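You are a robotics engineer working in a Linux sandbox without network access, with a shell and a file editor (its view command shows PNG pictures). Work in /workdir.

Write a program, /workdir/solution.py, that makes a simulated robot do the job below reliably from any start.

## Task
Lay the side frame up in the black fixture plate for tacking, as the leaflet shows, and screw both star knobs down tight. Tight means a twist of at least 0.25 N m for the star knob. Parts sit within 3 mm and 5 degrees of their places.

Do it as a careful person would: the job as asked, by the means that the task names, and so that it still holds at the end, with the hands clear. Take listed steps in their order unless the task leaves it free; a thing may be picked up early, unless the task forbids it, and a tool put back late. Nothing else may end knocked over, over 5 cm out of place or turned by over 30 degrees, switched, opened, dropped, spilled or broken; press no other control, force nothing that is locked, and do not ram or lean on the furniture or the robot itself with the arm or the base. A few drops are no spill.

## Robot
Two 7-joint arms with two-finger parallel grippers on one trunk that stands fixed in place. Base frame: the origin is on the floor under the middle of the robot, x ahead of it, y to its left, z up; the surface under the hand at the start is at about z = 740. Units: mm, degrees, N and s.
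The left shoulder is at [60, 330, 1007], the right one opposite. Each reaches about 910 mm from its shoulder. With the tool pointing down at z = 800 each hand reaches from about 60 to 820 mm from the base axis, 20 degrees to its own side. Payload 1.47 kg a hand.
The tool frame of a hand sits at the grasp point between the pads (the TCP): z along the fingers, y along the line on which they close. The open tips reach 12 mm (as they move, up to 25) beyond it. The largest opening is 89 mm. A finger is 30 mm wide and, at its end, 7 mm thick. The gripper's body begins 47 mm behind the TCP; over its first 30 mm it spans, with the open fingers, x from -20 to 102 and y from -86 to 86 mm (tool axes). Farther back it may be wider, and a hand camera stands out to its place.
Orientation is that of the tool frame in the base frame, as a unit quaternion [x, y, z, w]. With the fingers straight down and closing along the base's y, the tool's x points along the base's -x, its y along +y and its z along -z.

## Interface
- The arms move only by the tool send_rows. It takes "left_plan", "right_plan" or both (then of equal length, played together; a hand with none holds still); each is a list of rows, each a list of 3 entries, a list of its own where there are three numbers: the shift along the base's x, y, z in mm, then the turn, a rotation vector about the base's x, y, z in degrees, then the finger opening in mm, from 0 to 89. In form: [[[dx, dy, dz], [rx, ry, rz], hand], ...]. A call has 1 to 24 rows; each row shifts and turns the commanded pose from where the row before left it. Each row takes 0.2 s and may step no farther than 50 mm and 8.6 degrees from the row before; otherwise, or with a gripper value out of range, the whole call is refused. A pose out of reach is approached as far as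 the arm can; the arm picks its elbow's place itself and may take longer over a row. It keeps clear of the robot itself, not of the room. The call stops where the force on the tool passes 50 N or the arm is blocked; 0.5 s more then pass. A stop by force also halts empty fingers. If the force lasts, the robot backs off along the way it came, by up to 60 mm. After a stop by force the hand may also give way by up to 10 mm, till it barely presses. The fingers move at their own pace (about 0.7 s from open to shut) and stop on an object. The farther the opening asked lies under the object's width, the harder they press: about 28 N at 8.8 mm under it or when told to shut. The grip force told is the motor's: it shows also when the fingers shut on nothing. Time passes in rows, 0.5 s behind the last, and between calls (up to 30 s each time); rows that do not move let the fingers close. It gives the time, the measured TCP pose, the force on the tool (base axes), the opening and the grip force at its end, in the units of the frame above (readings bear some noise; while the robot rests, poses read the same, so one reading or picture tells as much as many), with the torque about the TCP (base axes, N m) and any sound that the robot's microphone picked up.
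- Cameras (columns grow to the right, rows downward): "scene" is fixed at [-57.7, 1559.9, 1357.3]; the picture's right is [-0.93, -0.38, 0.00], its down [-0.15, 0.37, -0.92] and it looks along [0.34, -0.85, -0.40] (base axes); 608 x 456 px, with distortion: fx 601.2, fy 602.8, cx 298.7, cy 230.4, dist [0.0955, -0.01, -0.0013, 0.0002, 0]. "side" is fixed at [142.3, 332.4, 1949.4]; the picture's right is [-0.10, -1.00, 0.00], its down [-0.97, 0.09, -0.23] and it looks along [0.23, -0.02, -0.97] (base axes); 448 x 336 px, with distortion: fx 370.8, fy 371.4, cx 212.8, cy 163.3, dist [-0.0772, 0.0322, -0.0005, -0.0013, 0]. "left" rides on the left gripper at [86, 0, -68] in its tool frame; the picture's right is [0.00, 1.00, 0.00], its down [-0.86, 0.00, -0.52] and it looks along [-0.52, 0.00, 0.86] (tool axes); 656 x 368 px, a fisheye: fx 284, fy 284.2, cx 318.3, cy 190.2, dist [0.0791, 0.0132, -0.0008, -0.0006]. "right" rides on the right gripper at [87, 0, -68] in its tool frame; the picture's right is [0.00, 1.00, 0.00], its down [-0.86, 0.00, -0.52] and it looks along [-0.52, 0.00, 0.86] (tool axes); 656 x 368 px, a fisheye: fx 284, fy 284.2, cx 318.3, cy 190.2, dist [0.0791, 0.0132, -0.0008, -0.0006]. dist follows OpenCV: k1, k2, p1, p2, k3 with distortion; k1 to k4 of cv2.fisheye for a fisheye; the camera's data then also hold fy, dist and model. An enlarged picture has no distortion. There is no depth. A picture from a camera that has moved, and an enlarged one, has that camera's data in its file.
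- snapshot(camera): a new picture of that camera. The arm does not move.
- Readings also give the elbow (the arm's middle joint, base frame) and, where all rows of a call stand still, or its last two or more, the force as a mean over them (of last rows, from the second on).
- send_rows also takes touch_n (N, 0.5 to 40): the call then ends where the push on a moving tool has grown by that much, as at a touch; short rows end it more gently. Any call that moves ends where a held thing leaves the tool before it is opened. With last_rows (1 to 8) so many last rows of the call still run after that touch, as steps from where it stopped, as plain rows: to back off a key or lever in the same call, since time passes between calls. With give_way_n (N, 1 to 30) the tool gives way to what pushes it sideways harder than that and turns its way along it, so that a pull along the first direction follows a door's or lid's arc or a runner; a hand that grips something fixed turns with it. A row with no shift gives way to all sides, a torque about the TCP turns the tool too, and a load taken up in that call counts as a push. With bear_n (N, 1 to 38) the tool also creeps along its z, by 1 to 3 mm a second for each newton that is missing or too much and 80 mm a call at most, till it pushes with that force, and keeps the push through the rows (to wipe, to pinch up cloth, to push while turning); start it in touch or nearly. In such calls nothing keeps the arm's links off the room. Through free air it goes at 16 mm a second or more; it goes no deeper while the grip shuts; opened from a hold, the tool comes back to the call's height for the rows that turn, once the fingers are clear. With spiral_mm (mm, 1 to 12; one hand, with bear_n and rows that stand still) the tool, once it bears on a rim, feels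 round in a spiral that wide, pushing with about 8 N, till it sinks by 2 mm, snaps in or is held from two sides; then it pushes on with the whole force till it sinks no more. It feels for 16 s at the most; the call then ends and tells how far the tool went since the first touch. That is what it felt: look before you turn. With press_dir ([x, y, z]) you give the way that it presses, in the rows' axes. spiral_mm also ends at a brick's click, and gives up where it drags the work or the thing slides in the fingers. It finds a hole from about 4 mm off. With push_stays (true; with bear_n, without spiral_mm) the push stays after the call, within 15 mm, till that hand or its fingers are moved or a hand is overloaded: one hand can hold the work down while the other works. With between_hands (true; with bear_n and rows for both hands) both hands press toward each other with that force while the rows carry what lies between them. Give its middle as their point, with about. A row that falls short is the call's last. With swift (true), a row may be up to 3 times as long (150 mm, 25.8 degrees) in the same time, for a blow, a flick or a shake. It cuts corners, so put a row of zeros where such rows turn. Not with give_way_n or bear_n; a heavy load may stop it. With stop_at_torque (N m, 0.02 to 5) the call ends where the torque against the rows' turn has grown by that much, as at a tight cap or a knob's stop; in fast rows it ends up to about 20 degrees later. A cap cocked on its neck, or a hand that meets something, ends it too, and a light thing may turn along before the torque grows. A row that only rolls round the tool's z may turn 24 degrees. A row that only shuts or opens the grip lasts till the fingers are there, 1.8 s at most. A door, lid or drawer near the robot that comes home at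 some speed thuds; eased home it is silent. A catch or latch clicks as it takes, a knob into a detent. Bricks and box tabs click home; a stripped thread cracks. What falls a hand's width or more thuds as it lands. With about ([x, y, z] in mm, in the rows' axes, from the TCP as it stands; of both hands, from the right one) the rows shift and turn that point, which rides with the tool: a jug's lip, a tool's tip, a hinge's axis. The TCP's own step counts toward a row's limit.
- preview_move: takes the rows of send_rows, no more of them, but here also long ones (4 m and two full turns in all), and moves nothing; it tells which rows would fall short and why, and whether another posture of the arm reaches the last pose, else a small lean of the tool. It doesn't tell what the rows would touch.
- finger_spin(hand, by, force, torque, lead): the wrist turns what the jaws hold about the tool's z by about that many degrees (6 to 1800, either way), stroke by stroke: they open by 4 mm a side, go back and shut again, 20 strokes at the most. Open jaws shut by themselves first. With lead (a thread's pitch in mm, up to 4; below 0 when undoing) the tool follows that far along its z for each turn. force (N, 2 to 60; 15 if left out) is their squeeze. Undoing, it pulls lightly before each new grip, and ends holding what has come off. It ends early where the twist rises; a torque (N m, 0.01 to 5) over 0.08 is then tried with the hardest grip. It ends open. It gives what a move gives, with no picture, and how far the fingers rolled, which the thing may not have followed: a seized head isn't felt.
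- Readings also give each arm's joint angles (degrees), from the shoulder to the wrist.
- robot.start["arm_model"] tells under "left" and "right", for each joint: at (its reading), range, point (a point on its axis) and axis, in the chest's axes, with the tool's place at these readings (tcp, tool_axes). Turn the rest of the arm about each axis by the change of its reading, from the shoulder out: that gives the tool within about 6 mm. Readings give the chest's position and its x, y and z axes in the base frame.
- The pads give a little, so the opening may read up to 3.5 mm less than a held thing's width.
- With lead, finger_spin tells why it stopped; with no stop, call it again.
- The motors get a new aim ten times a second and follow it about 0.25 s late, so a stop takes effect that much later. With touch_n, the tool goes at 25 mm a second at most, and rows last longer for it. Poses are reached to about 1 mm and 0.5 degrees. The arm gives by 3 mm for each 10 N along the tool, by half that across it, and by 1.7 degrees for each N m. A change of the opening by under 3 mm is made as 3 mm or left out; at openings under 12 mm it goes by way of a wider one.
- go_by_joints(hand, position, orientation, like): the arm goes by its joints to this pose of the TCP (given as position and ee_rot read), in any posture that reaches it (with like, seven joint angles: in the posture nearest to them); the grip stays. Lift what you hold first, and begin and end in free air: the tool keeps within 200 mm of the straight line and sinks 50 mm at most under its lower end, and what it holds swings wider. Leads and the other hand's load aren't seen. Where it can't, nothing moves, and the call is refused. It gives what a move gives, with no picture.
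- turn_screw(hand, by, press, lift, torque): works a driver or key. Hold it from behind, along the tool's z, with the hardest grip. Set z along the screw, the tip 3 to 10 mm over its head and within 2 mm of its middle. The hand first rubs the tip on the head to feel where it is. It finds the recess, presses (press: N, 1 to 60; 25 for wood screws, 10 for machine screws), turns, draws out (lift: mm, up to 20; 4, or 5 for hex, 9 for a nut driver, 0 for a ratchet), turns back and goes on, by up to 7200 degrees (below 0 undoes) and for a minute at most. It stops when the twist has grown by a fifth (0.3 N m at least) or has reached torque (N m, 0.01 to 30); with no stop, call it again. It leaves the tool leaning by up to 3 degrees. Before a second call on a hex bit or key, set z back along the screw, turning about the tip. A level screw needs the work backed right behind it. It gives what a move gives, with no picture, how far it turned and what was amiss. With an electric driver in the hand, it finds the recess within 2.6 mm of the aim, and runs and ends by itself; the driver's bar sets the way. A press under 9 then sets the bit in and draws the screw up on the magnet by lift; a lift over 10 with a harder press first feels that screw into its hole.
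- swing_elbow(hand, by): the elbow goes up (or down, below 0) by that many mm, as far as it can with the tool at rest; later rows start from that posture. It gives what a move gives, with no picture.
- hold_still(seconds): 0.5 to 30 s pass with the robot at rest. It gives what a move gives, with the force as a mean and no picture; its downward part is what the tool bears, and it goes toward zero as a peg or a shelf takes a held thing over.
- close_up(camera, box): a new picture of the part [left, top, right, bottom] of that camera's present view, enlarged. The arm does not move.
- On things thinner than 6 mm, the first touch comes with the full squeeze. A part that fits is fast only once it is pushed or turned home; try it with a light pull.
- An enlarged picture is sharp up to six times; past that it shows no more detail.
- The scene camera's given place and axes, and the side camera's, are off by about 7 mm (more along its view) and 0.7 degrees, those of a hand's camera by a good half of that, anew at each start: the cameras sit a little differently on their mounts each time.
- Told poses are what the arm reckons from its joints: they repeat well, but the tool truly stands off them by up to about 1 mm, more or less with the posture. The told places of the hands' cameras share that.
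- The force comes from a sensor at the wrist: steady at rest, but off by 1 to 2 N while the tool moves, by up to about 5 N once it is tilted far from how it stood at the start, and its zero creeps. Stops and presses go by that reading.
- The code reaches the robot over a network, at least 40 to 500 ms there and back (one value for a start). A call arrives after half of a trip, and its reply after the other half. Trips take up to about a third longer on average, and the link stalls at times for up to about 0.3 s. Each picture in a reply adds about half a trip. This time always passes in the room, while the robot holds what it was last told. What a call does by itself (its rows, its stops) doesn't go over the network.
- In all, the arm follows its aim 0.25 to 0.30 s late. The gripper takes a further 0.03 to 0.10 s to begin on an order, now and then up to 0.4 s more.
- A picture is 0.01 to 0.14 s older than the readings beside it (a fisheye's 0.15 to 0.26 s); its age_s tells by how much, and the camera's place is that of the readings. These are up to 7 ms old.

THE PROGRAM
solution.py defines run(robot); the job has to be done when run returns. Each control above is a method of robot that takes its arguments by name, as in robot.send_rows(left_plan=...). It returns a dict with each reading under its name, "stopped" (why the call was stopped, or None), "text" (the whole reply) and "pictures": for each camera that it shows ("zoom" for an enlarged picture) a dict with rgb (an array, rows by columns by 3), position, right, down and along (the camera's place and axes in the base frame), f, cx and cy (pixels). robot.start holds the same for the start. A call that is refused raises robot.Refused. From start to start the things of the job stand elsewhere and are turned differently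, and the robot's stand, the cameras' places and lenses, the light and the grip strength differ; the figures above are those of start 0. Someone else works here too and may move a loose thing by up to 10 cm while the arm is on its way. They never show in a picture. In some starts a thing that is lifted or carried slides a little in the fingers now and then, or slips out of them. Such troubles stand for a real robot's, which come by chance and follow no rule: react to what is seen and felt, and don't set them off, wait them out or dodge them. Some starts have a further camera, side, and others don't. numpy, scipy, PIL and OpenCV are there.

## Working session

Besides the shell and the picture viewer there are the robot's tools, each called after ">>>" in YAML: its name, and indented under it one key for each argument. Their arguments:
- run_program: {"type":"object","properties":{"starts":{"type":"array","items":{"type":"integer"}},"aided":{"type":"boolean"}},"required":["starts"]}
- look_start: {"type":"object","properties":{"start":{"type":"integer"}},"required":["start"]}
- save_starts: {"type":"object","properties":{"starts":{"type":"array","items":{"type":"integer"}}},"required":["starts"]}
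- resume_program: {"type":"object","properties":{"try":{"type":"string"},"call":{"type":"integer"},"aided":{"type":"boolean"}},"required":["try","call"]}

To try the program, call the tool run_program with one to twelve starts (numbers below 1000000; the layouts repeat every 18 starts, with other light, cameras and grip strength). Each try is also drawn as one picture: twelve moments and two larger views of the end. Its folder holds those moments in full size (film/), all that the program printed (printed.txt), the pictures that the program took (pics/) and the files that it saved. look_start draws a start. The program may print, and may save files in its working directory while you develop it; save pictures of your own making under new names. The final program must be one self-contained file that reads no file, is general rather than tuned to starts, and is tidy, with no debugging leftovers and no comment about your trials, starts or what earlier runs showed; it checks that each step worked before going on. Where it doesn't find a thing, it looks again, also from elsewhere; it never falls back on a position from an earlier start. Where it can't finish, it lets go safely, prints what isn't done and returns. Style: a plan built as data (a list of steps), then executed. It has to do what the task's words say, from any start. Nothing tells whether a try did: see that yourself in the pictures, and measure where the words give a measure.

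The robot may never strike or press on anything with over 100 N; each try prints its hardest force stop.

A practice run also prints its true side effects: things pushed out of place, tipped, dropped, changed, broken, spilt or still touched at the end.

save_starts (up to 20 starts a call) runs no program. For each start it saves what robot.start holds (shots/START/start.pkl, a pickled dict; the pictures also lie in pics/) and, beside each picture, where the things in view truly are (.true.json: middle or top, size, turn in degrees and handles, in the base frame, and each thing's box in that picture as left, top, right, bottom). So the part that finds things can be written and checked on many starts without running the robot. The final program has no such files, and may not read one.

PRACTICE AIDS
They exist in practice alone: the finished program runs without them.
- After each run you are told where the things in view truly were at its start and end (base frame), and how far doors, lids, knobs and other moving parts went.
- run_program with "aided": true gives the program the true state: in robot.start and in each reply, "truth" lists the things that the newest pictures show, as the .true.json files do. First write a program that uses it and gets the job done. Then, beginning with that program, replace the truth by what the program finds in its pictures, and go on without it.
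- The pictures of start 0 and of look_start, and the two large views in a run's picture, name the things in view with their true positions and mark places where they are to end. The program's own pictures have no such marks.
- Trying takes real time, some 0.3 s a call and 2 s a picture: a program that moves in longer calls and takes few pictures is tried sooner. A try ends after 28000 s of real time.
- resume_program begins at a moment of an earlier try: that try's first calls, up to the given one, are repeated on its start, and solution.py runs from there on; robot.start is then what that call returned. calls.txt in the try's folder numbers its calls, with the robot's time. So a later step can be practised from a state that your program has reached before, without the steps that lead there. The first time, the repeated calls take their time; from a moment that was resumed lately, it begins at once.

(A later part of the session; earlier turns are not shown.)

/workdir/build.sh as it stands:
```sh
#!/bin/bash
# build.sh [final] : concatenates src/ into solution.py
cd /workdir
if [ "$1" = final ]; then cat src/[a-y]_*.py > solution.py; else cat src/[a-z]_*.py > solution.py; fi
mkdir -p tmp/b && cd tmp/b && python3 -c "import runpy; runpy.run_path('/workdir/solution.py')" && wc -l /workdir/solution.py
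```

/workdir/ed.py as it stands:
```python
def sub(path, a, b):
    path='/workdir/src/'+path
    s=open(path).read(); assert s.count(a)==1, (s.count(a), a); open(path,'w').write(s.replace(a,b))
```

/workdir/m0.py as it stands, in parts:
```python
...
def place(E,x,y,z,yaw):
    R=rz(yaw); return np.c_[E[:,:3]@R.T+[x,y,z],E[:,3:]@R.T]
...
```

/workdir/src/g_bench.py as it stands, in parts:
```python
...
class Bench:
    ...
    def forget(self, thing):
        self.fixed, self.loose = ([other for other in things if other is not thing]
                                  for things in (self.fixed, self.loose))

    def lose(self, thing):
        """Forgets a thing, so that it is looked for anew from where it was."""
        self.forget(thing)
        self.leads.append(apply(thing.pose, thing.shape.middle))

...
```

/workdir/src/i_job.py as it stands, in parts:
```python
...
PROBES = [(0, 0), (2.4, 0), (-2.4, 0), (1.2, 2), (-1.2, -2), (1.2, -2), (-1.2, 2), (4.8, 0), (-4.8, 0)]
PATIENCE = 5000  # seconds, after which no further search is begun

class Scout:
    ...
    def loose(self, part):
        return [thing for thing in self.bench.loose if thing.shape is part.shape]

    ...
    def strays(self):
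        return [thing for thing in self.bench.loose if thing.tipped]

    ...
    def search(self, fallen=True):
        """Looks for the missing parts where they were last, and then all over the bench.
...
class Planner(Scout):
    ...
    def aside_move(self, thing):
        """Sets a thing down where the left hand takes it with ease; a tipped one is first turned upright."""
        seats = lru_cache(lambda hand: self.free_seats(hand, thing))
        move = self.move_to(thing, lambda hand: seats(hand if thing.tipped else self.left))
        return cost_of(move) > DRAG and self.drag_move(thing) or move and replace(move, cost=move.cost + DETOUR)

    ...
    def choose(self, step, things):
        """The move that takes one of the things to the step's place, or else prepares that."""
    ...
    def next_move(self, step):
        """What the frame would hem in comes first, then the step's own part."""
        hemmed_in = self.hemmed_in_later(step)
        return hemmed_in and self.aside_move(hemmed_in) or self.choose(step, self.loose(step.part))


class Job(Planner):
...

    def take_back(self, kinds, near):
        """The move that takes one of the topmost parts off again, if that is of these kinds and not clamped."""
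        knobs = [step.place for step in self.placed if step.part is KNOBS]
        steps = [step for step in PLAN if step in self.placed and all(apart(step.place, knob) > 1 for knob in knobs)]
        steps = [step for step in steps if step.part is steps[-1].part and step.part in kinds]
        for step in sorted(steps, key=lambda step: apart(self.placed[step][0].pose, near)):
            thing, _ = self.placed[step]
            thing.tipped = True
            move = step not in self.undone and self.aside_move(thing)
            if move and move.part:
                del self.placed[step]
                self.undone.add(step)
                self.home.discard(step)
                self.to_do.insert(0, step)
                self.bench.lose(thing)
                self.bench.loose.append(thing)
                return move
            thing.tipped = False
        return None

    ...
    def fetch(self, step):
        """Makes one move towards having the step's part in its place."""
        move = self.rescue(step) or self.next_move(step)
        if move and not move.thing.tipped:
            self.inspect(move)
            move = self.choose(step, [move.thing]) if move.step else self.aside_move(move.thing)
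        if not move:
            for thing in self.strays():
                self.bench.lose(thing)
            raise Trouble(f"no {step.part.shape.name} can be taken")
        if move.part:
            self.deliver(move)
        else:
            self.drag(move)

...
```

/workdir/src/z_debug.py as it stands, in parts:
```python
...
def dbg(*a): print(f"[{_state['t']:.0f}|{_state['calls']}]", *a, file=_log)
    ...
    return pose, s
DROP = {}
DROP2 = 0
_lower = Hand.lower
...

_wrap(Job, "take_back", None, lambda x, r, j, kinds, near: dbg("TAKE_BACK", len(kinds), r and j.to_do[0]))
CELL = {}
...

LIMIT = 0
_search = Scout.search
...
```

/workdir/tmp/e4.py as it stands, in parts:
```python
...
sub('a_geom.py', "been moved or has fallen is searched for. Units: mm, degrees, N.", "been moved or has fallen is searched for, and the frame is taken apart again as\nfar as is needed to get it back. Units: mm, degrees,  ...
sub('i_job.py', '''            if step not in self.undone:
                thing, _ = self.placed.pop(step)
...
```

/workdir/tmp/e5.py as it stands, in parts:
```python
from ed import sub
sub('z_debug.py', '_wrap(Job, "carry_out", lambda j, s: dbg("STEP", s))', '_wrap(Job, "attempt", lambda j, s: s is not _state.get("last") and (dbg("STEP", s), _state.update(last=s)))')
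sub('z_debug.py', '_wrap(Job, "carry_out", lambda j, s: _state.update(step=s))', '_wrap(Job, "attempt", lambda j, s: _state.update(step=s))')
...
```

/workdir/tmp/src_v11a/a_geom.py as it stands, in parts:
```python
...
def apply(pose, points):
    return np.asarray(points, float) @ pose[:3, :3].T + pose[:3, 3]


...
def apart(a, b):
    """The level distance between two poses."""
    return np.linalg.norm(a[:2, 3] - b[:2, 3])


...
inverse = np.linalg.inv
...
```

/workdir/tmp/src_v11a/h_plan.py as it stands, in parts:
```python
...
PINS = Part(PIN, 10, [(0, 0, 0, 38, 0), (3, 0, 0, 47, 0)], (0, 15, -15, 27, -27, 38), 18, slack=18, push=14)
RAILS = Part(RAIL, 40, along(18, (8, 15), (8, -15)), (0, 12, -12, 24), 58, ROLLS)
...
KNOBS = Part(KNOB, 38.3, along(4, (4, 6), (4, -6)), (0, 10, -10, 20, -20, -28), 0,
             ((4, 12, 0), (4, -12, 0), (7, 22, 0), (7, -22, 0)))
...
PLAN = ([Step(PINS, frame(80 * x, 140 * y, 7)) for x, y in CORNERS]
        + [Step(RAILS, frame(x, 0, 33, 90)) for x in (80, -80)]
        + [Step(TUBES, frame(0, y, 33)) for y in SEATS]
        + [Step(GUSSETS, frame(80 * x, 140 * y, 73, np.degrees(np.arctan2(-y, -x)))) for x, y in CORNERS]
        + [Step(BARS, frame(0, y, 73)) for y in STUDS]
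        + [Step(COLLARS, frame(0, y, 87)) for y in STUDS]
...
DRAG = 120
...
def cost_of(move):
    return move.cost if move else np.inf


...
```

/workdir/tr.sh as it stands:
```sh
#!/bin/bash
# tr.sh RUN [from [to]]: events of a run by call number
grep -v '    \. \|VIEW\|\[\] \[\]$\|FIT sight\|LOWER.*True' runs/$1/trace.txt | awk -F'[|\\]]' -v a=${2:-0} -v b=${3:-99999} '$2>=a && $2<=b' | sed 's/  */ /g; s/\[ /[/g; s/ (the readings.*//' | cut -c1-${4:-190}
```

```bash
cd /workdir && python3 shim.py 045_start146 15 '{"collar": (-30, 36)}' 1800
```

```text
2198 /workdir/solution.py
```

>>> resume_program:
  try: "045_start146"
  call: 533

```text
start 146: the program ran to its end; ended at 2420 s after 525 calls; force stops 0; side effects: none; picture: runs/047_start146/film.png
truly, at the start (base frame, mm): locating pin middle [360.0, 42.0, 782.0], turned 161.0 degrees; corner gusset middle [262.0, 514.0, 751.0], turned -99.0 degrees; locating pin middle [567.0, 41.0, 782.0], turned -155.0 degrees; corner gusset middle [390.0, 492.0, 751.0], turned -71.0 degrees; locating pin middle [413.0, -221.0, 782.0], turned -1.0 degrees; corner gusset middle [576.0, 514.0, 751.0], turned -110.0 degrees; locating pin middle [635.0, -171.0, 782.0], turned -29.0 degrees; corner gusset middle [233.0, 237.0, 751.0], turned -35.0 degrees; short cross tube middle [214.0, 35.0, 760.0], turned 85.0 degrees; short cross tube middle [289.0, -43.0, 760.0], turned 92.0 degrees; short cross tube middle [318.0, -295.0, 760.0], turned 7.0 degrees; drilled rail middle [475.0, 608.0, 760.0], turned 0.0 degrees; clamp bar middle [423.0, -92.0, 747.0], turned -83.0 degrees; thrust collar middle [320.0, 330.0, 746.0], turned -2.0 degrees; drilled rail middle [456.0, 693.0, 760.0],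 turned -5.0 degrees; clamp bar middle [482.0, -53.0, 747.0], turned -91.0 degrees
truly, at the end (base frame, mm): locating pin middle [535.0, 390.0, 789.0], turned -156.0 degrees; corner gusset middle [515.0, 130.0, 824.0], turned -90.0 degrees; locating pin middle [375.0, 390.0, 789.0], turned -177.0 degrees; corner gusset middle [395.0, 370.0, 824.0], turned 90.0 degrees; locating pin middle [535.0, 110.0, 789.0], turned 28.0 degrees; corner gusset middle [515.0, 370.0, 824.0], turned 0.0 degrees; locating pin middle [375.0, 110.0, 789.0], turned -29.0 degrees; corner gusset middle [395.0, 129.0, 824.0], turned 180.0 degrees; short cross tube middle [456.0, 250.0, 793.0], turned -180.0 degrees; short cross tube middle [454.0, 390.0, 793.0], turned -180.0 degrees; short cross tube middle [455.0, 110.0, 793.0], turned 0.0 degrees; drilled rail middle [535.0, 250.0, 793.0], turned -90.0 degrees; clamp bar middle [455.0, 187.0, 820.0], turned 0.0 degrees; thrust collar middle [454.0, 188.0, 833.0], turned -48.0 degrees; drilled rail middle [375.0, 250.0, 793.0], turned -90.0 degrees; clamp bar middle [455.0, 312.0, 820.0], turned 0.0 degrees
collar (0, 62): the collar was dropped into the frame for a test
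```

```bash
cd /workdir; ./tr.sh 047_start146 0 900 150 | grep -v "FIND\|FIT\|SHORT\|FAST\|SPOT.*None" | head -70
```

```text
[1249|12] RESUMED {}
[1249|12] STEP collar (0, 62)
[1263|16] MOVE collar left direct 1.6 pick [212.6 -62.8 767.4 105. 0. ] 36 put [454.6 311.6 854.4 164.8 0. ] 36
[1291|29] INJECTED into cell collar [424.8 285.8 884. 164.7 0.4]
[1291|29] TROUBLE the collar was dropped into the frame for a test
[1312|41] SPOT collar [5, 6, 7] [424.8 289.8 780. ]
[1329|51] ANY collar [8, 9, 10, 11] spot [424.8 289.8 780. ] sure 0.43 mid [422.18 293.09 779.19] z [-0.18 -0.98 0.06] truth None None None
[1329|51] ANY collar [8, 9, 10, 11] spot [424.8 289.8 780. ] sure 0.42 mid [422.6 293.14 779.21] z [-0.16 -0.98 0.09] truth None None None
[1329|51] TIPPED collar [423.2 299. 778.8 -82.3 86.4] z [-0.18 -0.98 0.06] [8, 9, 10, 11]
[1329|51] TAKE_BACK 4 clamp bar (0, 62)
[1329|51] MOVE clamp bar left ASIDE 25.1 pick [454.6 311.6 841.1 179.8 0. ] 33 put [375. 500. 768.1 -150. 0. ] 33
[1371|64] STEP clamp bar (0, 62)
[1395|78] SPOT collar [12, 13, 14] [430.18 293.09 780. ]
[1412|88] ANY collar [15, 16, 17, 18] spot [430.18 293.09 780. ] sure 0.69 mid [423.6 298.04 771.8 ] z [-0.01 -0. 1. ] truth None None None
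[1412|88] ANY collar [15, 16, 17, 18] spot [430.18 293.09 780. ] sure 0.69 mid [423.21 297.9 771.54] z [0.04 0.04 1. ] truth None None None
[1412|88] TIPPED collar [423.7 298.1 765.8 -141.5 0.7] z [-0.01 -0. 1. ] [15, 16, 17, 18]
[1412|88] TAKE_BACK 4 clamp bar (0, -62)
[1412|88] MOVE clamp bar left ASIDE 25.3 pick [454.3 187.6 841.1 179.8 0. ] 33 put [375. -0. 768.1 150. 0. ] 33
[1454|98] STEP clamp bar (0, -62)
[1475|109] SPOT collar [19, 20, 21] [431.6 298.04 780. ]
[1492|119] ANY collar [22, 23, 24, 25] spot [431.6 298.04 780. ] sure 0.69 mid [423.5 298.11 770.98] z [-0.08 0.03 1. ] truth None None None
[1492|119] ANY collar [22, 23, 24, 25] spot [431.6 298.04 780. ] sure 0.69 mid [423.56 298.08 771.01] z [-0.04 0.06 1. ] truth None None None
[1492|119] TIPPED collar [424. 297.9 765. -19.3 4.7] z [-0.08 0.03 1. ] [22, 23, 24, 25]
[1492|119] TAKE_BACK 4 gusset (-80, 140)
[1492|119] MOVE gusset left ASIDE 17.9 pick [397.3 367.2 843.6 -135.2 0. ] 15 put [331.9 575. 770.6 -90. 0. ] 15
[1533|132] STEP gusset (-80, 140)
[1554|145] SPOT collar [26, 27, 28] [415.5 294.11 780. ]
[1572|155] ANY collar [29, 30, 31, 32] spot [415.5 294.11 780. ] sure 0.68 mid [423.37 298.25 771.15] z [0.06 0.08 1. ] truth None None None
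[1572|155] ANY collar [29, 30, 31, 32] spot [415.5 294.11 780. ] sure 0.68 mid [423.1 298.2 771.38] z [0.08 0.07 0.99] truth None None None
[1572|155] TIPPED collar [423. 297.8 765.2 75.8 5.5] z [0.06 0.08 1. ] [29, 30, 31, 32]
[1572|155] TAKE_BACK 4 gusset (80, 140)
[1572|155] MOVE gusset left ASIDE 20.9 pick [512.2 366.9 843.6 134.8 0. ] 15 put [534. 497.4 770.6 150. 0. ] 15
[1624|166] STEP gusset (80, 140)
[1648|179] SPOT collar [33, 34, 35] [431.37 294.25 780. ]
[1665|189] ANY collar [36, 37, 38, 39] spot [431.37 294.25 780. ] sure 0.68 mid [423.41 297.8 771.53] z [0.03 0.07 1. ] truth None None None
[1665|189] ANY collar [36, 37, 38, 39] spot [431.37 294.25 780. ] sure 0.69 mid [423.33 297.9 771.79] z [0.03 0.02 1. ] truth None None None
[1665|189] TIPPED collar [423.2 297.8 765.8 -142.3 2. ] z [0.03 0.02 1. ] [36, 37, 38, 39]
[1665|189] DRAG collar left [423.2 297.8 765.8 -142.3 2. ] to [423.2 327.8 765.8 -142.3 2. ] tool [423.3 297.9 802.9 165. 0. ]
[1728|208] SPOT collar [40, 41, 42] [423.33 309.9 780. ]
[1746|218] ANY collar [43, 44, 45, 46] spot [423.33 309.9 780. ] sure 0.63 mid [424.19 318.62 771.84] z [-0.06 0.08 1. ] truth None None None
[1746|218] ANY collar [43, 44, 45, 46] spot [423.33 309.9 780. ] sure 0.63 mid [424.1 318.51 771.72] z [0. 0.05 1. ] truth None None None
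[1746|218] TIPPED collar [424.1 318.2 765.7 115.5 2.8] z [0. 0.05 1. ] [43, 44, 45, 46]
[1746|218] MOVE collar left ASIDE 42.5 pick [424.1 319.6 793.6 -19.5 2.8] 36 put [450. 475. 767.9 -90. 0. ] 36
[1802|236] MOVE gusset left direct 5.5 pick [533.9 496.5 770.1 149.7 0. ] 15 put [512.2 366.9 843.1 134.8 0. ] 15
[1836|257] STEP gusset (-80, 140)
[1850|261] MOVE gusset left direct 2.0 pick [331.8 573.5 770.1 -90.1 0. ] 15 put [397.3 367.2 843.1 -135.2 0. ] 15
[1882|280] STEP clamp bar (0, -62)
[1895|284] MOVE clamp bar left direct 5.1 pick [375.3 499.7 767.6 -149.8 0. ] 33 put [454.3 187.6 840.6 179.8 0. ] 33
[1931|303] STEP clamp bar (0, 62)
[1940|307] MOVE clamp bar left direct 5.3 pick [375.4 -1.4 767.6 149.9 0. ] 33 put [454.6 311.6 840.6 179.8 0. ] 33
[1975|325] STEP collar (0, 62)
[1986|329] MOVE collar left direct 2.1 pick [449.7 474.4 767.4 -105. 0. ] 36 put [454.6 311.6 854.4 -135.2 0. ] 36
[2008|341] LOWER collar False off [-0.12 0.27 19.8 -0.42 0.17 -0.18]
[2027|350] STEP collar (0, -62)
[2043|354] MOVE collar right direct 14.8 pick [311.5 331.2 767.4 -0. 0. ] 36 put [448.4 194.1 854.4 -45. 0. ] 36
[2079|371] STEP star knob (0, 62)
[2097|377] MOVE star knob left direct 2.1 pick [282.6 120.9 768.1 4.9 0. ] 49.3 put [454.6 311.6 877.1 -60.2 0. ] 49.3
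[2221|431] TIGHT True 0.52
[2221|431] SCREW 42 -0.20199999999999818
[2224|433] STEP star knob (0, -62)
[2238|437] MOVE star knob right ASIDE 28.0 pick [263.1 349.7 770.3 -86.6 10. ] 49.3 put [274.2 123.6 770.3 -120. 10. ] 49.3
[2278|456] MOVE star knob left direct 1.1 pick [274.5 123.7 768.1 120. 0. ] 49.3 put [454.3 187.6 877.1 -60.2 0. ] 49.3
[2396|513] TIGHT True 0.43
[2396|513] SCREW 46 1.09800000000007
[2399|515] STEP gusset (80, 140)
[2404|518] STEP gusset (80, -140)
[2407|520] STEP gusset (-80, 140)
[2410|522] STEP gusset (-80, -140)
```

View /workdir/runs/047_start146/film.png

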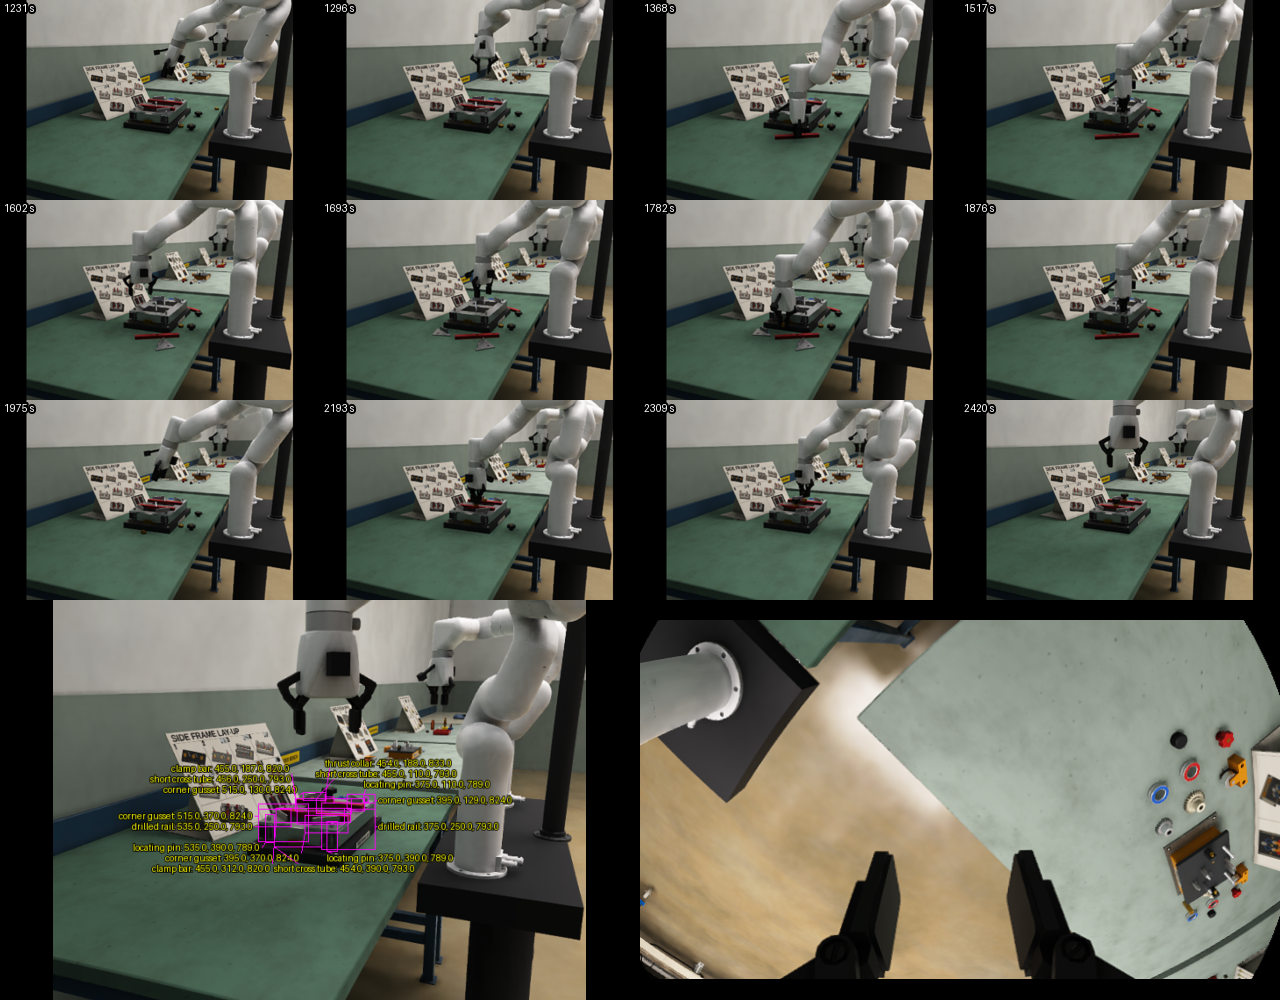

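```bash
cd /workdir && cp -r src tmp/src_v11 && python3 shim.py 045_start150 17 '{"star knob": (3, 98)}' 1700
```

```text
2198 /workdir/solution.py
```

>>> resume_program:
  try: "045_start150"
  call: 535

```text
start 150: the program ran to its end; ended at 2906 s after 754 calls; force stops 0; side effects: none; picture: runs/048_start150/film.png
truly, at the start (base frame, mm): locating pin middle [589.0, 113.0, 782.0], turned -92.0 degrees; corner gusset middle [265.0, 488.0, 751.0], turned -33.0 degrees; locating pin middle [411.0, -275.0, 782.0], turned 119.0 degrees; corner gusset middle [391.0, 506.0, 751.0], turned -74.0 degrees; locating pin middle [554.0, 26.0, 782.0], turned 60.0 degrees; corner gusset middle [584.0, 496.0, 751.0], turned 178.0 degrees; locating pin middle [580.0, -233.0, 782.0], turned 95.0 degrees; corner gusset middle [279.0, 247.0, 751.0], turned -131.0 degrees; short cross tube middle [282.0, -7.0, 760.0], turned -5.0 degrees; short cross tube middle [314.0, -129.0, 760.0], turned 9.0 degrees; short cross tube middle [321.0, -226.0, 760.0], turned 141.0 degrees; drilled rail middle [402.0, 603.0, 760.0], turned 1.0 degrees; clamp bar middle [423.0, -88.0, 747.0], turned -95.0 degrees; thrust collar middle [486.0, 520.0, 746.0], turned 107.0 degrees; drilled rail middle [446.0, 785.0, 760.0], turned 139.0 degrees; clamp bar middle [469.0, -86.0, 747.0], turned -90.0 degrees
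truly, at the end (base frame, mm): locating pin middle [375.0, 390.0, 789.0], turned -62.0 degrees; corner gusset middle [395.0, 371.0, 824.0], turned 90.0 degrees; locating pin middle [535.0, 390.0, 789.0], turned 179.0 degrees; corner gusset middle [514.0, 371.0, 824.0], turned 0.0 degrees; locating pin middle [535.0, 110.0, 789.0], turned 59.0 degrees; corner gusset middle [515.0, 131.0, 824.0], turned -90.0 degrees; locating pin middle [375.0, 111.0, 789.0], turned 106.0 degrees; corner gusset middle [396.0, 131.0, 824.0], turned 180.0 degrees; short cross tube middle [456.0, 251.0, 793.0], turned 0.0 degrees; short cross tube middle [456.0, 111.0, 793.0], turned 0.0 degrees; short cross tube middle [455.0, 391.0, 793.0], turned 180.0 degrees; drilled rail middle [535.0, 251.0, 793.0], turned -90.0 degrees; clamp bar middle [455.0, 313.0, 820.0], turned 0.0 degrees; thrust collar middle [451.0, 500.0, 746.0], turned 93.0 degrees; drilled rail middle [375.0, 251.0, 793.0], turned 90.0 degrees; clamp bar middle [456.0, 189.0, 820.0], turned 0.0 degrees
star knob (0, 62): the star knob was dropped into the frame for a test
CRASH ion.py", line 1596, in search
    views = self.look_round(hand, point, 370, FROM_AFAR)
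  File "solution.py", line 2196, in _lr2
    if LIMIT and j.working.time - _state.setdefault("t0", j.working.time) > LIMIT: raise SystemError("debug time limit")
                                                                                   ^^^^^^^^^^^^^^^^^^^^^^^^^^^^^^^^^^^^^
SystemError: debug time limit
```

```bash
cd /workdir; ./tr.sh 048_start150 0 900 150 | grep -v "FIND\|FIT\|SHORT\|FAST\|SPOT.*None\|DRIVE\|does not reach" | head -60
```

```text
[1228|12] RESUMED {}
[1228|12] STEP star knob (0, 62)
[1237|16] MOVE star knob left direct 1.0 pick [257.5 94.9 768.1 156.4 0. ] 49.3 put [454. 313.3 877.1 -60. 0. ] 49.3
[1265|29] INJECTED into cell star knob [457.2 350.5 906.2 -59.7 0.3]
[1265|29] TROUBLE the star knob was dropped into the frame for a test
[1771|263] TAKE_BACK 2 collar (0, 62)
[1771|263] MOVE collar left ASIDE 26.6 pick [454. 313.3 854.9 165. 0. ] 36 put [450. 500. 767.9 180. 0. ] 36
[1807|275] STEP collar (0, 62)
[1886|312] SPOT star knob [74, 75, 76] [470.03 275.18 770. ]
[1909|324] ANY star knob [77, 78, 79, 80] spot [470.03 275.18 770. ] sure 0.24 mid [396.86 249.32 833.54] z [0.81 0.01 -0.58] truth None None None
[1909|324] ANY star knob [77, 78, 79, 80] spot [470.03 275.18 770. ] sure 0.19 mid [515.75 253.38 834.69] z [-0.85 0.04 -0.52] truth None None None
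[2049|381] SPOT star knob [96, 97, 98] [447.98 501.19 757. ]
[2073|393] ANY star knob [99, 100, 101, 102] spot [447.98 501.19 757. ] sure 0.18 mid [445.1 508.41 769.3 ] z [-0.2 -0.98 0.04] truth None None None
[2073|393] ANY star knob [99, 100, 101, 102] spot [447.98 501.19 757. ] sure 0.16 mid [441.09 501.83 765.88] z [0.63 -0.26 -0.73] truth None None None
[2382|532] TAKE_BACK 2 collar (0, -62)
[2382|532] MOVE collar left ASIDE 26.5 pick [454.1 189.3 854.9 165. 0. ] 36 put [475. -0. 767.9 150. 0. ] 36
[2422|544] STEP collar (0, -62)
[2503|583] SPOT star knob [145, 146, 147] [446.03 499.18 757. ]
[2525|593] ANY star knob [148, 149, 150, 151] spot [446.03 499.18 757. ] sure 0.18 mid [459.01 500.72 769.68] z [-0.88 0.46 0.09] truth None None None
[2525|593] ANY star knob [148, 149, 150, 151] spot [446.03 499.18 757. ] sure 0.17 mid [447.44 502.33 765.11] z [0.04 -0.33 -0.94] truth None None Non
[2796|712] SPOT star knob [182, 183, 184] [474.16 -0.82 757. ]
[2815|722] ANY star knob [185, 186, 187, 188] spot [474.16 -0.82 757. ] sure 0.21 mid [486.15 2.42 769.32] z [-0.97 0.19 0.18] truth None None None
[2815|722] ANY star knob [185, 186, 187, 188] spot [474.16 -0.82 757. ] sure 0.21 mid [484.53 2.76 770.35] z [-0.9 0.44 0.01] truth None None None
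[2906|756] Traceback (most recent call last):
```

```bash
cd /workdir && cat tv.py | head -20; python3 tv.py 048_start150 5 6 7 77 78 79 80 74 75
```

```text
import sys, pickle, cv2, numpy as np
run=sys.argv[1]; nums=[int(a) for a in sys.argv[2:]]
f=open(f'runs/{run}/views.pkl','rb'); vs=[]
try:
    while True: vs.append(pickle.load(f))
except EOFError: pass
ims=[]
for n in nums:
    im=cv2.imdecode(vs[n][0]['rgb'],1)[:,:,::-1].copy()
    s=640/im.shape[1] if len(nums)<=4 else 426/im.shape[1]
    im=cv2.resize(im,None,fx=s,fy=s,interpolation=cv2.INTER_AREA)
    cv2.putText(im,str(n),(5,20),0,0.7,(0,255,255),2); ims.append(im)
c=2 if len(nums)<=4 else 3
while len(ims)%c: ims.append(np.zeros_like(ims[0]))
cv2.imwrite('tmp/a.png',np.vstack([np.hstack(ims[i:i+c]) for i in range(0,len(ims),c)]))
```

View /workdir/tmp/a.png

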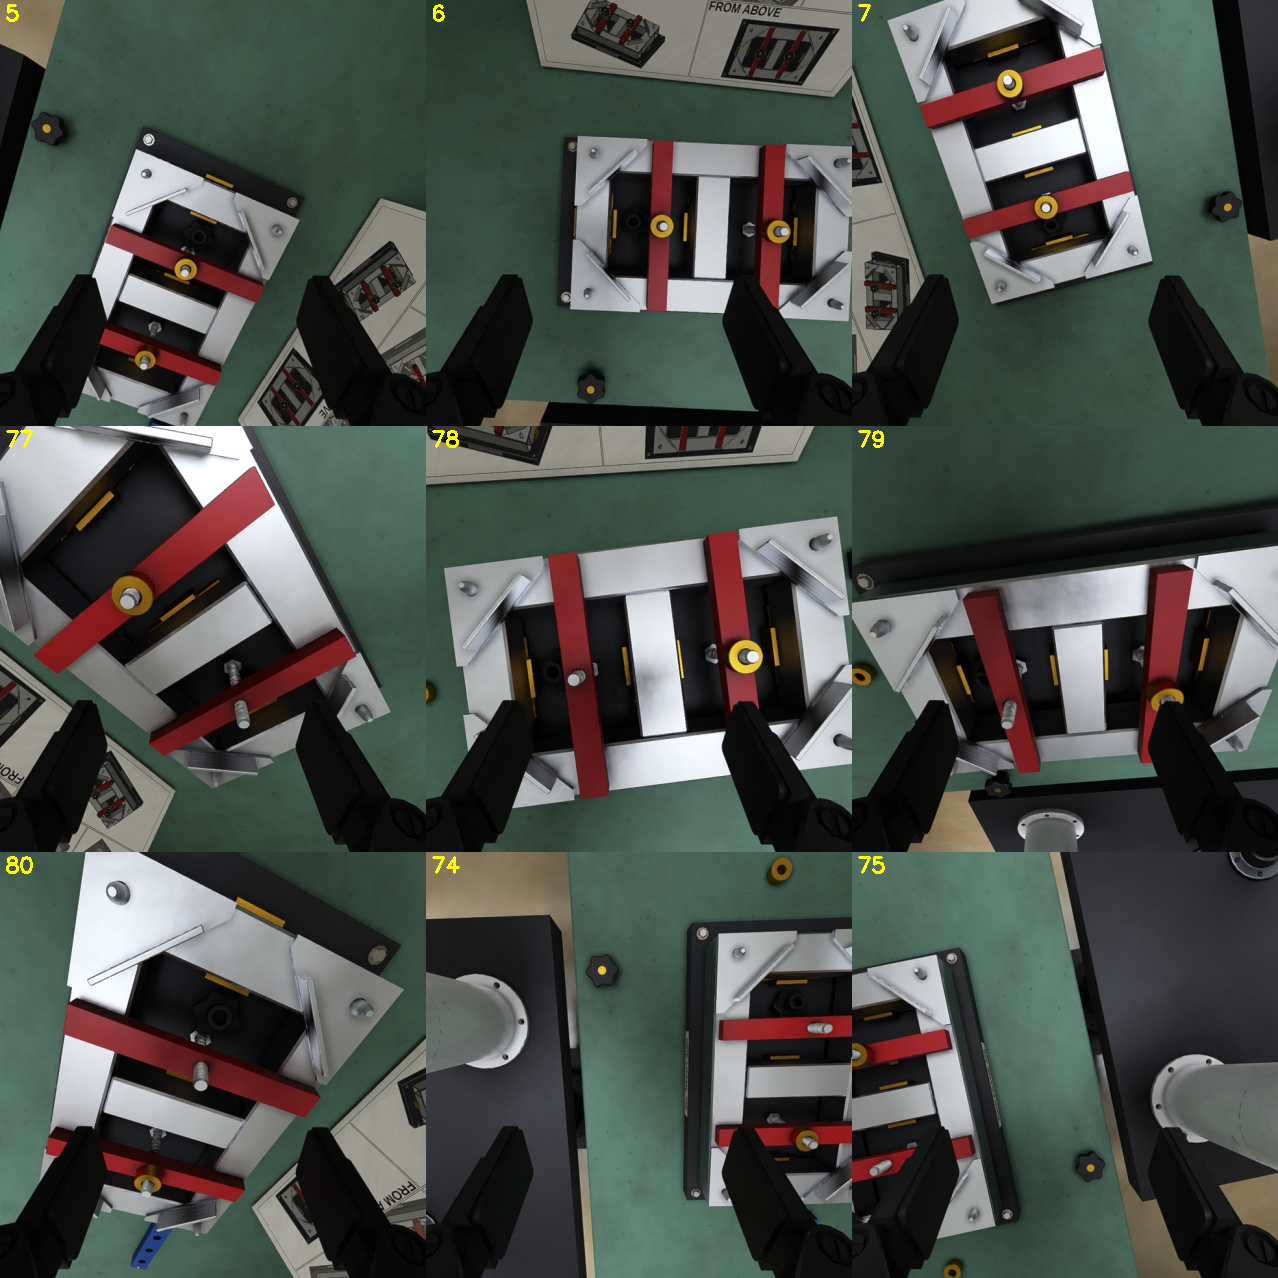

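```bash
cd /workdir && cat > /tmp/e3.py <<'EOF'
from ed import sub
f='i_job.py'
s=open('src/'+f).read()
a=s.index('    def take_back('); b=s.index('        if move and not move.thing.tipped:')
s=s[:a]+'''    def take_back(self, near):
        """The move that takes the nearest of the topmost parts off again; what is clamped or bears the rest stays."""
        knobs = [step.place for step in self.placed if step.part is KNOBS]
        steps = [step for step in PLAN if step in self.placed and all(apart(step.place, knob) > 1 for knob in knobs)]
        steps = [step for step in steps if step.part is steps[-1].part and step.part not in (PINS, RAILS)]
        for step in sorted(steps, key=lambda step: apart(self.placed[step][0].pose, near)):
            thing, _ = self.placed[step]
            thing.tipped = True
            move = step not in self.undone and self.aside_move(thing)
            if move and move.part:
                del self.placed[step]
                self.undone.add(step)
                self.home.discard(step)
                self.to_do.insert(0, step)
                self.bench.forget(thing)
                self.bench.loose.append(thing)
                return move
            thing.tipped = False
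        return None

    def rescue(self, step):
        """A move towards getting back what has fallen; the frame is taken apart as far as that needs."""
        move = self.choose(step, self.strays())
        if cost_of(move) > 2 * DRAG or len(self.working.snags) > 4:
            for stray in self.strays():
                middle = apply(inverse(self.plates[self.left]) @ stray.pose, stray.shape.middle)
                if np.all(abs(middle) < INSIDE) and (undoing := self.take_back(stray.pose)):
                    self.bench.lose(stray)
                    return undoing
        return move

    def fetch(self, step):
        """Makes one move towards having the step's part in its place."""
        if self.bench.leads or not self.loose(step.part):
            self.search()
        move = self.rescue(step) or self.next_move(step)
'''+s[b:]
open('src/'+f,'w').write(s)
sub(f,'''PATIENCE = 5000''','''INSIDE = (80, 140, 70)  # how far the room within the frame reaches from the plate's origin
PATIENCE = 5000''')
sub('z_debug.py','lambda x, r, j, kinds, near: dbg("TAKE_BACK", len(kinds), r and j.to_do[0])','lambda x, r, j, near: dbg("TAKE_BACK", r and j.to_do[0])')
sub('z_debug.py','DROP = {}\nDROP2','DROP = {"pin": 0.12, "cross tube": 0.08, "gusset": 0.08, "clamp bar": 0.12, "collar": 0.12, "star knob": 0.1, "rail": 0.08}\nDROP2')
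sub('z_debug.py','LIMIT = 0','LIMIT = 2900')
EOF
PYTHONPATH=. python3 /tmp/e3.py && ./build.sh final && python3 lint.py; ./build.sh; cp -r src tmp/src_v12
```

```text
1983 /workdir/solution.py
unused run
unused top run
2196 /workdir/solution.py
```

>>> run_program:
  starts: [152,153,154,155,156,157]

```text
start 152: the program ran to its end; ended at 1405 s after 700 calls; force stops 0; side effects: none; picture: runs/049_start152/film.png
truly, at the start (base frame, mm): locating pin middle [656.0, -193.0, 782.0], turned -115.0 degrees; corner gusset middle [381.0, 414.0, 751.0], turned -111.0 degrees; locating pin middle [569.0, -50.0, 782.0], turned -14.0 degrees; corner gusset middle [491.0, 460.0, 751.0], turned -93.0 degrees; locating pin middle [616.0, -18.0, 782.0], turned 52.0 degrees; corner gusset middle [602.0, 454.0, 751.0], turned -83.0 degrees; locating pin middle [691.0, 22.0, 782.0], turned -54.0 degrees; corner gusset middle [358.0, 194.0, 751.0], turned -48.0 degrees; short cross tube middle [391.0, -47.0, 760.0], turned 27.0 degrees; short cross tube middle [398.0, -163.0, 760.0], turned -15.0 degrees; short cross tube middle [424.0, -254.0, 760.0], turned 19.0 degrees; drilled rail middle [505.0, 560.0, 760.0], turned 0.0 degrees; clamp bar middle [522.0, -111.0, 747.0], turned -89.0 degrees; thrust collar middle [386.0, 284.0, 746.0], turned 95.0 degrees; drilled rail middle [471.0, 738.0, 760.0], turned -43.0 degrees; clamp bar middle [675.0, -264.0, 747.0], turned 11.0 degrees
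truly, at the end (base frame, mm): locating pin middle [475.0, 61.0, 789.0], turned -82.0 degrees; corner gusset middle [616.0, 80.0, 824.0], turned -90.0 degrees; locating pin middle [635.0, 60.0, 789.0], turned 1.0 degrees; corner gusset middle [496.0, 320.0, 824.0], turned 90.0 degrees; locating pin middle [635.0, 341.0, 789.0], turned 81.0 degrees; corner gusset middle [495.0, 80.0, 824.0], turned -180.0 degrees; locating pin middle [475.0, 341.0, 789.0], turned -21.0 degrees; corner gusset middle [616.0, 320.0, 824.0], turned 0.0 degrees; short cross tube middle [556.0, 200.0, 793.0], turned -180.0 degrees; short cross tube middle [556.0, 340.0, 793.0], turned 0.0 degrees; short cross tube middle [554.0, 60.0, 793.0], turned 0.0 degrees; drilled rail middle [636.0, 201.0, 793.0], turned -90.0 degrees; clamp bar middle [556.0, 262.0, 820.0], turned 0.0 degrees; thrust collar middle [555.0, 138.0, 833.0], turned 80.0 degrees; drilled rail middle [475.0, 201.0, 793.0], turned -90.0 degrees; clamp bar middle [556.0, 138.0, 820.0], turned 0.0 degrees
cross tube (0, 0): the cross tube was dropped for a test
cross tube (0, 0): the cross tube slipped out of the fingers
cross tube (0, 0): the cross tube slipped out of the fingers

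start 153: the program ran to its end; ended at 1352 s after 673 calls; force stops 0; side effects: none; picture: runs/049_start153/film.png
truly, at the start (base frame, mm): locating pin middle [685.0, -74.0, 782.0], turned -112.0 degrees; corner gusset middle [324.0, 416.0, 751.0], turned 110.0 degrees; locating pin middle [655.0, -262.0, 782.0], turned 173.0 degrees; corner gusset middle [452.0, 417.0, 751.0], turned 25.0 degrees; locating pin middle [665.0, 48.0, 782.0], turned -159.0 degrees; corner gusset middle [595.0, 411.0, 751.0], turned 105.0 degrees; locating pin middle [660.0, -153.0, 782.0], turned -48.0 degrees; corner gusset middle [321.0, 198.0, 751.0], turned -33.0 degrees; short cross tube middle [358.0, -52.0, 760.0], turned 103.0 degrees; short cross tube middle [339.0, -179.0, 760.0], turned -23.0 degrees; short cross tube middle [346.0, -320.0, 760.0], turned -149.0 degrees; drilled rail middle [420.0, 534.0, 760.0], turned -5.0 degrees; clamp bar middle [444.0, -140.0, 747.0], turned -82.0 degrees; thrust collar middle [261.0, 312.0, 746.0], turned -172.0 degrees; drilled rail middle [607.0, 665.0, 760.0], turned 178.0 degrees; clamp bar middle [520.0, -208.0, 747.0], turned -84.0 degrees
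truly, at the end (base frame, mm): locating pin middle [585.0, 10.0, 789.0], turned -111.0 degrees; corner gusset middle [445.0, 270.0, 824.0], turned 90.0 degrees; locating pin middle [425.0, 10.0, 789.0], turned -159.0 degrees; corner gusset middle [566.0, 270.0, 824.0], turned 0.0 degrees; locating pin middle [585.0, 290.0, 789.0], turned 177.0 degrees; corner gusset middle [445.0, 30.0, 824.0], turned -180.0 degrees; locating pin middle [425.0, 290.0, 789.0], turned 13.0 degrees; corner gusset middle [566.0, 30.0, 824.0], turned -90.0 degrees; short cross tube middle [504.0, 150.0, 793.0], turned -180.0 degrees; short cross tube middle [505.0, 290.0, 793.0], turned 0.0 degrees; short cross tube middle [505.0, 10.0, 793.0], turned -180.0 degrees; drilled rail middle [424.0, 150.0, 793.0], turned -90.0 degrees; clamp bar middle [505.0, 212.0, 820.0], turned 0.0 degrees; thrust collar middle [505.0, 88.0, 833.0], turned 173.0 degrees; drilled rail middle [585.0, 150.0, 793.0], turned 90.0 degrees; clamp bar middle [505.0, 87.0, 820.0], turned 0.0 degrees
pin (80, 140): the pin was dropped for a test
cross tube (0, -140): the cross tube was dropped for a test

start 154: the program ran to its end; ended at 1322 s after 641 calls; force stops 0; side effects: none; picture: runs/049_start154/film.png
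truly, at the start (base frame, mm): locating pin middle [421.0, -11.0, 782.0], turned 36.0 degrees; corner gusset middle [264.0, 480.0, 751.0], turned -91.0 degrees; locating pin middle [212.0, -148.0, 782.0], turned 69.0 degrees; corner gusset middle [419.0, 434.0, 751.0], turned 7.0 degrees; locating pin middle [589.0, -4.0, 782.0], turned 25.0 degrees; corner gusset middle [550.0, 460.0, 751.0], turned 126.0 degrees; locating pin middle [654.0, -102.0, 782.0], turned 53.0 degrees; corner gusset middle [289.0, 234.0, 751.0], turned 10.0 degrees; short cross tube middle [269.0, -35.0, 760.0], turned -176.0 degrees; short cross tube middle [312.0, -113.0, 760.0], turned -6.0 degrees; short cross tube middle [366.0, -213.0, 760.0], turned -8.0 degrees; drilled rail middle [430.0, 592.0, 760.0], turned -10.0 degrees; clamp bar middle [377.0, -292.0, 747.0], turned -168.0 degrees; thrust collar middle [281.0, 148.0, 746.0], turned -109.0 degrees; drilled rail middle [377.0, 726.0, 760.0], turned -14.0 degrees; clamp bar middle [479.0, -140.0, 747.0], turned -90.0 degrees
truly, at the end (base frame, mm): locating pin middle [535.0, 340.0, 789.0], turned 79.0 degrees; corner gusset middle [395.0, 80.0, 824.0], turned -180.0 degrees; locating pin middle [375.0, 340.0, 789.0], turned 140.0 degrees; corner gusset middle [516.0, 320.0, 824.0], turned 0.0 degrees; locating pin middle [535.0, 60.0, 789.0], turned 25.0 degrees; corner gusset middle [516.0, 81.0, 824.0], turned -90.0 degrees; locating pin middle [375.0, 60.0, 789.0], turned 50.0 degrees; corner gusset middle [396.0, 320.0, 824.0], turned 90.0 degrees; short cross tube middle [456.0, 60.0, 793.0], turned 180.0 degrees; short cross tube middle [456.0, 200.0, 793.0], turned 0.0 degrees; short cross tube middle [454.0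, 341.0, 793.0], turned 0.0 degrees; drilled rail middle [536.0, 200.0, 793.0], turned -90.0 degrees; clamp bar middle [454.0, 262.0, 820.0], turned -180.0 degrees; thrust collar middle [455.0, 138.0, 833.0], turned -93.0 degrees; drilled rail middle [375.0, 199.0, 793.0], turned -90.0 degrees; clamp bar middle [455.0, 137.0, 820.0], turned 0.0 degrees
cross tube (0, -140): the cross tube was dropped for a test

start 155: the program ran to its end; ended at 1241 s after 580 calls; force stops 0; side effects: none; picture: runs/049_start155/film.png
truly, at the start (base frame, mm): locating pin middle [350.0, -265.0, 782.0], turned 64.0 degrees; corner gusset middle [294.0, 447.0, 751.0], turned 178.0 degrees; locating pin middle [603.0, -29.0, 782.0], turned 31.0 degrees; corner gusset middle [428.0, 438.0, 751.0], turned -117.0 degrees; locating pin middle [623.0, -102.0, 782.0], turned -84.0 degrees; corner gusset middle [676.0, 329.0, 751.0], turned -94.0 degrees; locating pin middle [584.0, 40.0, 782.0], turned 17.0 degrees; corner gusset middle [258.0, 114.0, 751.0], turned -5.0 degrees; short cross tube middle [304.0, -111.0, 760.0], turned 4.0 degrees; short cross tube middle [315.0, -177.0, 760.0], turned -6.0 degrees; short cross tube middle [349.0, -378.0, 760.0], turned 115.0 degrees; drilled rail middle [395.0, 536.0, 760.0], turned 3.0 degrees; clamp bar middle [636.0, -333.0, 747.0], turned 169.0 degrees; thrust collar middle [256.0, 272.0, 746.0], turned -1.0 degrees; drilled rail middle [383.0, 655.0, 760.0], turned -169.0 degrees; clamp bar middle [440.0, -240.0, 747.0], turned -86.0 degrees
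truly, at the end (base frame, mm): locating pin middle [535.0, 10.0, 789.0], turned 95.0 degrees; corner gusset middle [395.0, 270.0, 824.0], turned 90.0 degrees; locating pin middle [535.0, 290.0, 789.0], turned 62.0 degrees; corner gusset middle [515.0, 30.0, 824.0], turned -90.0 degrees; locating pin middle [375.0, 10.0, 789.0], turned -98.0 degrees; corner gusset middle [396.0, 30.0, 824.0], turned -180.0 degrees; locating pin middle [375.0, 290.0, 789.0], turned 33.0 degrees; corner gusset middle [515.0, 270.0, 824.0], turned 0.0 degrees; short cross tube middle [456.0, 150.0, 793.0], turned 0.0 degrees; short cross tube middle [456.0, 290.0, 793.0], turned 0.0 degrees; short cross tube middle [456.0, 10.0, 793.0], turned -180.0 degrees; drilled rail middle [536.0, 150.0, 793.0], turned -90.0 degrees; clamp bar middle [454.0, 87.0, 820.0], turned -180.0 degrees; thrust collar middle [455.0, 88.0, 833.0], turned 0.0 degrees; drilled rail middle [375.0, 150.0, 793.0], turned 90.0 degrees; clamp bar middle [456.0, 212.0, 820.0], turned 0.0 degrees

start 156: the program ran to its end; ended at 2523 s after 1111 calls; force stops 0; side effects: fx knob1 is still touched; picture: runs/049_start156/film.png
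truly, at the start (base frame, mm): locating pin middle [703.0, 257.0, 782.0], turned -69.0 degrees; corner gusset middle [360.0, 464.0, 751.0], turned 162.0 degrees; locating pin middle [704.0, 53.0, 782.0], turned -3.0 degrees; corner gusset middle [481.0, 454.0, 751.0], turned 120.0 degrees; locating pin middle [761.0, -242.0, 782.0], turned 15.0 degrees; corner gusset middle [607.0, 446.0, 751.0], turned -64.0 degrees; locating pin middle [826.0, -21.0, 782.0], turned -82.0 degrees; corner gusset middle [381.0, 194.0, 751.0], turned 142.0 degrees; short cross tube middle [412.0, -47.0, 760.0], turned -2.0 degrees; short cross tube middle [388.0, -124.0, 760.0], turned -15.0 degrees; short cross tube middle [402.0, -280.0, 760.0], turned 66.0 degrees; drilled rail middle [470.0, 555.0, 760.0], turned 0.0 degrees; clamp bar middle [515.0, -117.0, 747.0], turned -83.0 degrees; thrust collar middle [428.0, 64.0, 746.0], turned 13.0 degrees; drilled rail middle [517.0, 668.0, 760.0], turned 7.0 degrees; clamp bar middle [572.0, -346.0, 747.0], turned -32.0 degrees
truly, at the end (base frame, mm): locating pin middle [635.0, 60.0, 789.0], turned -82.0 degrees; corner gusset middle [496.0, 80.0, 824.0], turned -180.0 degrees; locating pin middle [635.0, 340.0, 789.0], turned 22.0 degrees; corner gusset middle [496.0, 321.0, 824.0], turned 90.0 degrees; locating pin middle [475.0, 60.0, 789.0], turned 75.0 degrees; corner gusset middle [616.0, 321.0, 824.0], turned 0.0 degrees; locating pin middle [475.0, 340.0, 789.0], turned -45.0 degrees; corner gusset middle [616.0, 80.0, 824.0], turned -90.0 degrees; short cross tube middle [556.0, 340.0, 793.0], turned -1.0 degrees; short cross tube middle [556.0, 60.0, 793.0], turned 0.0 degrees; short cross tube middle [556.0, 200.0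, 793.0], turned 0.0 degrees; drilled rail middle [636.0, 201.0, 793.0], turned -90.0 degrees; clamp bar middle [555.0, 263.0, 820.0], turned 0.0 degrees; thrust collar middle [556.0, 138.0, 833.0], turned 29.0 degrees; drilled rail middle [475.0, 201.0, 793.0], turned -90.0 degrees; clamp bar middle [555.0, 137.0, 820.0], turned 0.0 degrees
pin (-80, -140): the pin slipped out of the fingers
pin (-80, -140): the pin is not in its place
cross tube (0, 140): the cross tube was dropped for a test
cross tube (0, 0): the cross tube did not go home
cross tube (0, 0): the cross tube is no longer where it was
cross tube (0, 0): the fingers did not shut on the cross tube
cross tube (0, 0): the fingers did not shut on the cross tube
cross tube (0, 0): the cross tube is no longer where it was
cross tube (0, 0): the cross tube is not in its place
clamp bar (0, 62): the clamp bar was dropped for a test
star knob (0, 62): the star knob was dropped for a test
star knob (0, -62): no star knob can be taken
star knob (0, -62): no star knob can be taken
star knob (0, -62): no star knob can be taken
star knob (0, -62): no star knob can be taken
star knob (0, -62): no star knob can be taken
star knob (0, -62): no star knob can be taken
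star knob (0, -62): no star knob can be taken
star knob (0, -62): the left hand does not reach
star knob (0, -62): the left hand does not reach
star knob (0, -62): the left hand does not reach
star knob (0, -62): the left hand does not reach
star knob (0, -62): the left hand does not reach
star knob (0, -62): the left hand does not reach
star knob (0, -62): the left hand does not reach
star knob (0, -62): the left hand does not reach
star knob (0, -62): the left hand does not reach
star knob (0, -62): the left hand does not reach
star knob (0, -62): the left hand does not reach
Stopped: too many tries at the star knob (0, -62). Not done: star knob (0, -62), gusset (80, 140), gusset (80, -140), gusset (-80, 140), gusset (-80, -140)

start 157: the program ran to its end; ended at 1479 s after 720 calls; force stops 0; side effects: none; picture: runs/049_start157/film.png
truly, at the start (base frame, mm): locating pin middle [523.0, 80.0, 782.0], turned -74.0 degrees; corner gusset middle [333.0, 574.0, 751.0], turned -10.0 degrees; locating pin middle [694.0, -58.0, 782.0], turned 56.0 degrees; corner gusset middle [498.0, 526.0, 751.0], turned 7.0 degrees; locating pin middle [522.0, -67.0, 782.0], turned 57.0 degrees; corner gusset middle [740.0, 497.0, 751.0], turned -72.0 degrees; locating pin middle [793.0, -76.0, 782.0], turned -111.0 degrees; corner gusset middle [365.0, 221.0, 751.0], turned -47.0 degrees; short cross tube middle [404.0, 38.0, 760.0], turned 11.0 degrees; short cross tube middle [392.0, -44.0, 760.0], turned -3.0 degrees; short cross tube middle [393.0, -123.0, 760.0], turned 8.0 degrees; drilled rail middle [529.0, 670.0, 760.0], turned -2.0 degrees; clamp bar middle [455.0, -209.0, 747.0], turned -4.0 degrees; thrust collar middle [365.0,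 426.0, 746.0], turned -86.0 degrees; drilled rail middle [471.0, 760.0, 760.0], turned -7.0 degrees; clamp bar middle [581.0, -30.0, 747.0], turned -90.0 degrees
truly, at the end (base frame, mm): locating pin middle [635.0, 440.0, 789.0], turned 27.0 degrees; corner gusset middle [495.0, 181.0, 824.0], turned 180.0 degrees; locating pin middle [475.0, 440.0, 789.0], turned -37.0 degrees; corner gusset middle [616.0, 420.0, 824.0], turned 0.0 degrees; locating pin middle [635.0, 160.0, 789.0], turned 87.0 degrees; corner gusset middle [615.0, 181.0, 824.0], turned -90.0 degrees; locating pin middle [475.0, 160.0, 789.0], turned -78.0 degrees; corner gusset middle [495.0, 421.0, 824.0], turned 90.0 degrees; short cross tube middle [556.0, 301.0, 793.0], turned 0.0 degrees; short cross tube middle [555.0, 441.0, 793.0], turned 0.0 degrees; short cross tube middle [555.0, 160.0, 793.0], turned 0.0 degrees; drilled rail middle [636.0, 300.0, 793.0], turned -90.0 degrees; clamp bar middle [555.0, 363.0, 820.0], turned 0.0 degrees; thrust collar middle [555.0, 239.0, 833.0], turned -116.0 degrees; drilled rail middle [475.0, 300.0, 793.0], turned -90.0 degrees; clamp bar middle [556.0, 239.0, 820.0], turned 0.0 degrees
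pin (80, 140): the pin was dropped for a test
pin (-80, 140): the pin was dropped for a test
pin (-80, 140): the pin is not in its place
```

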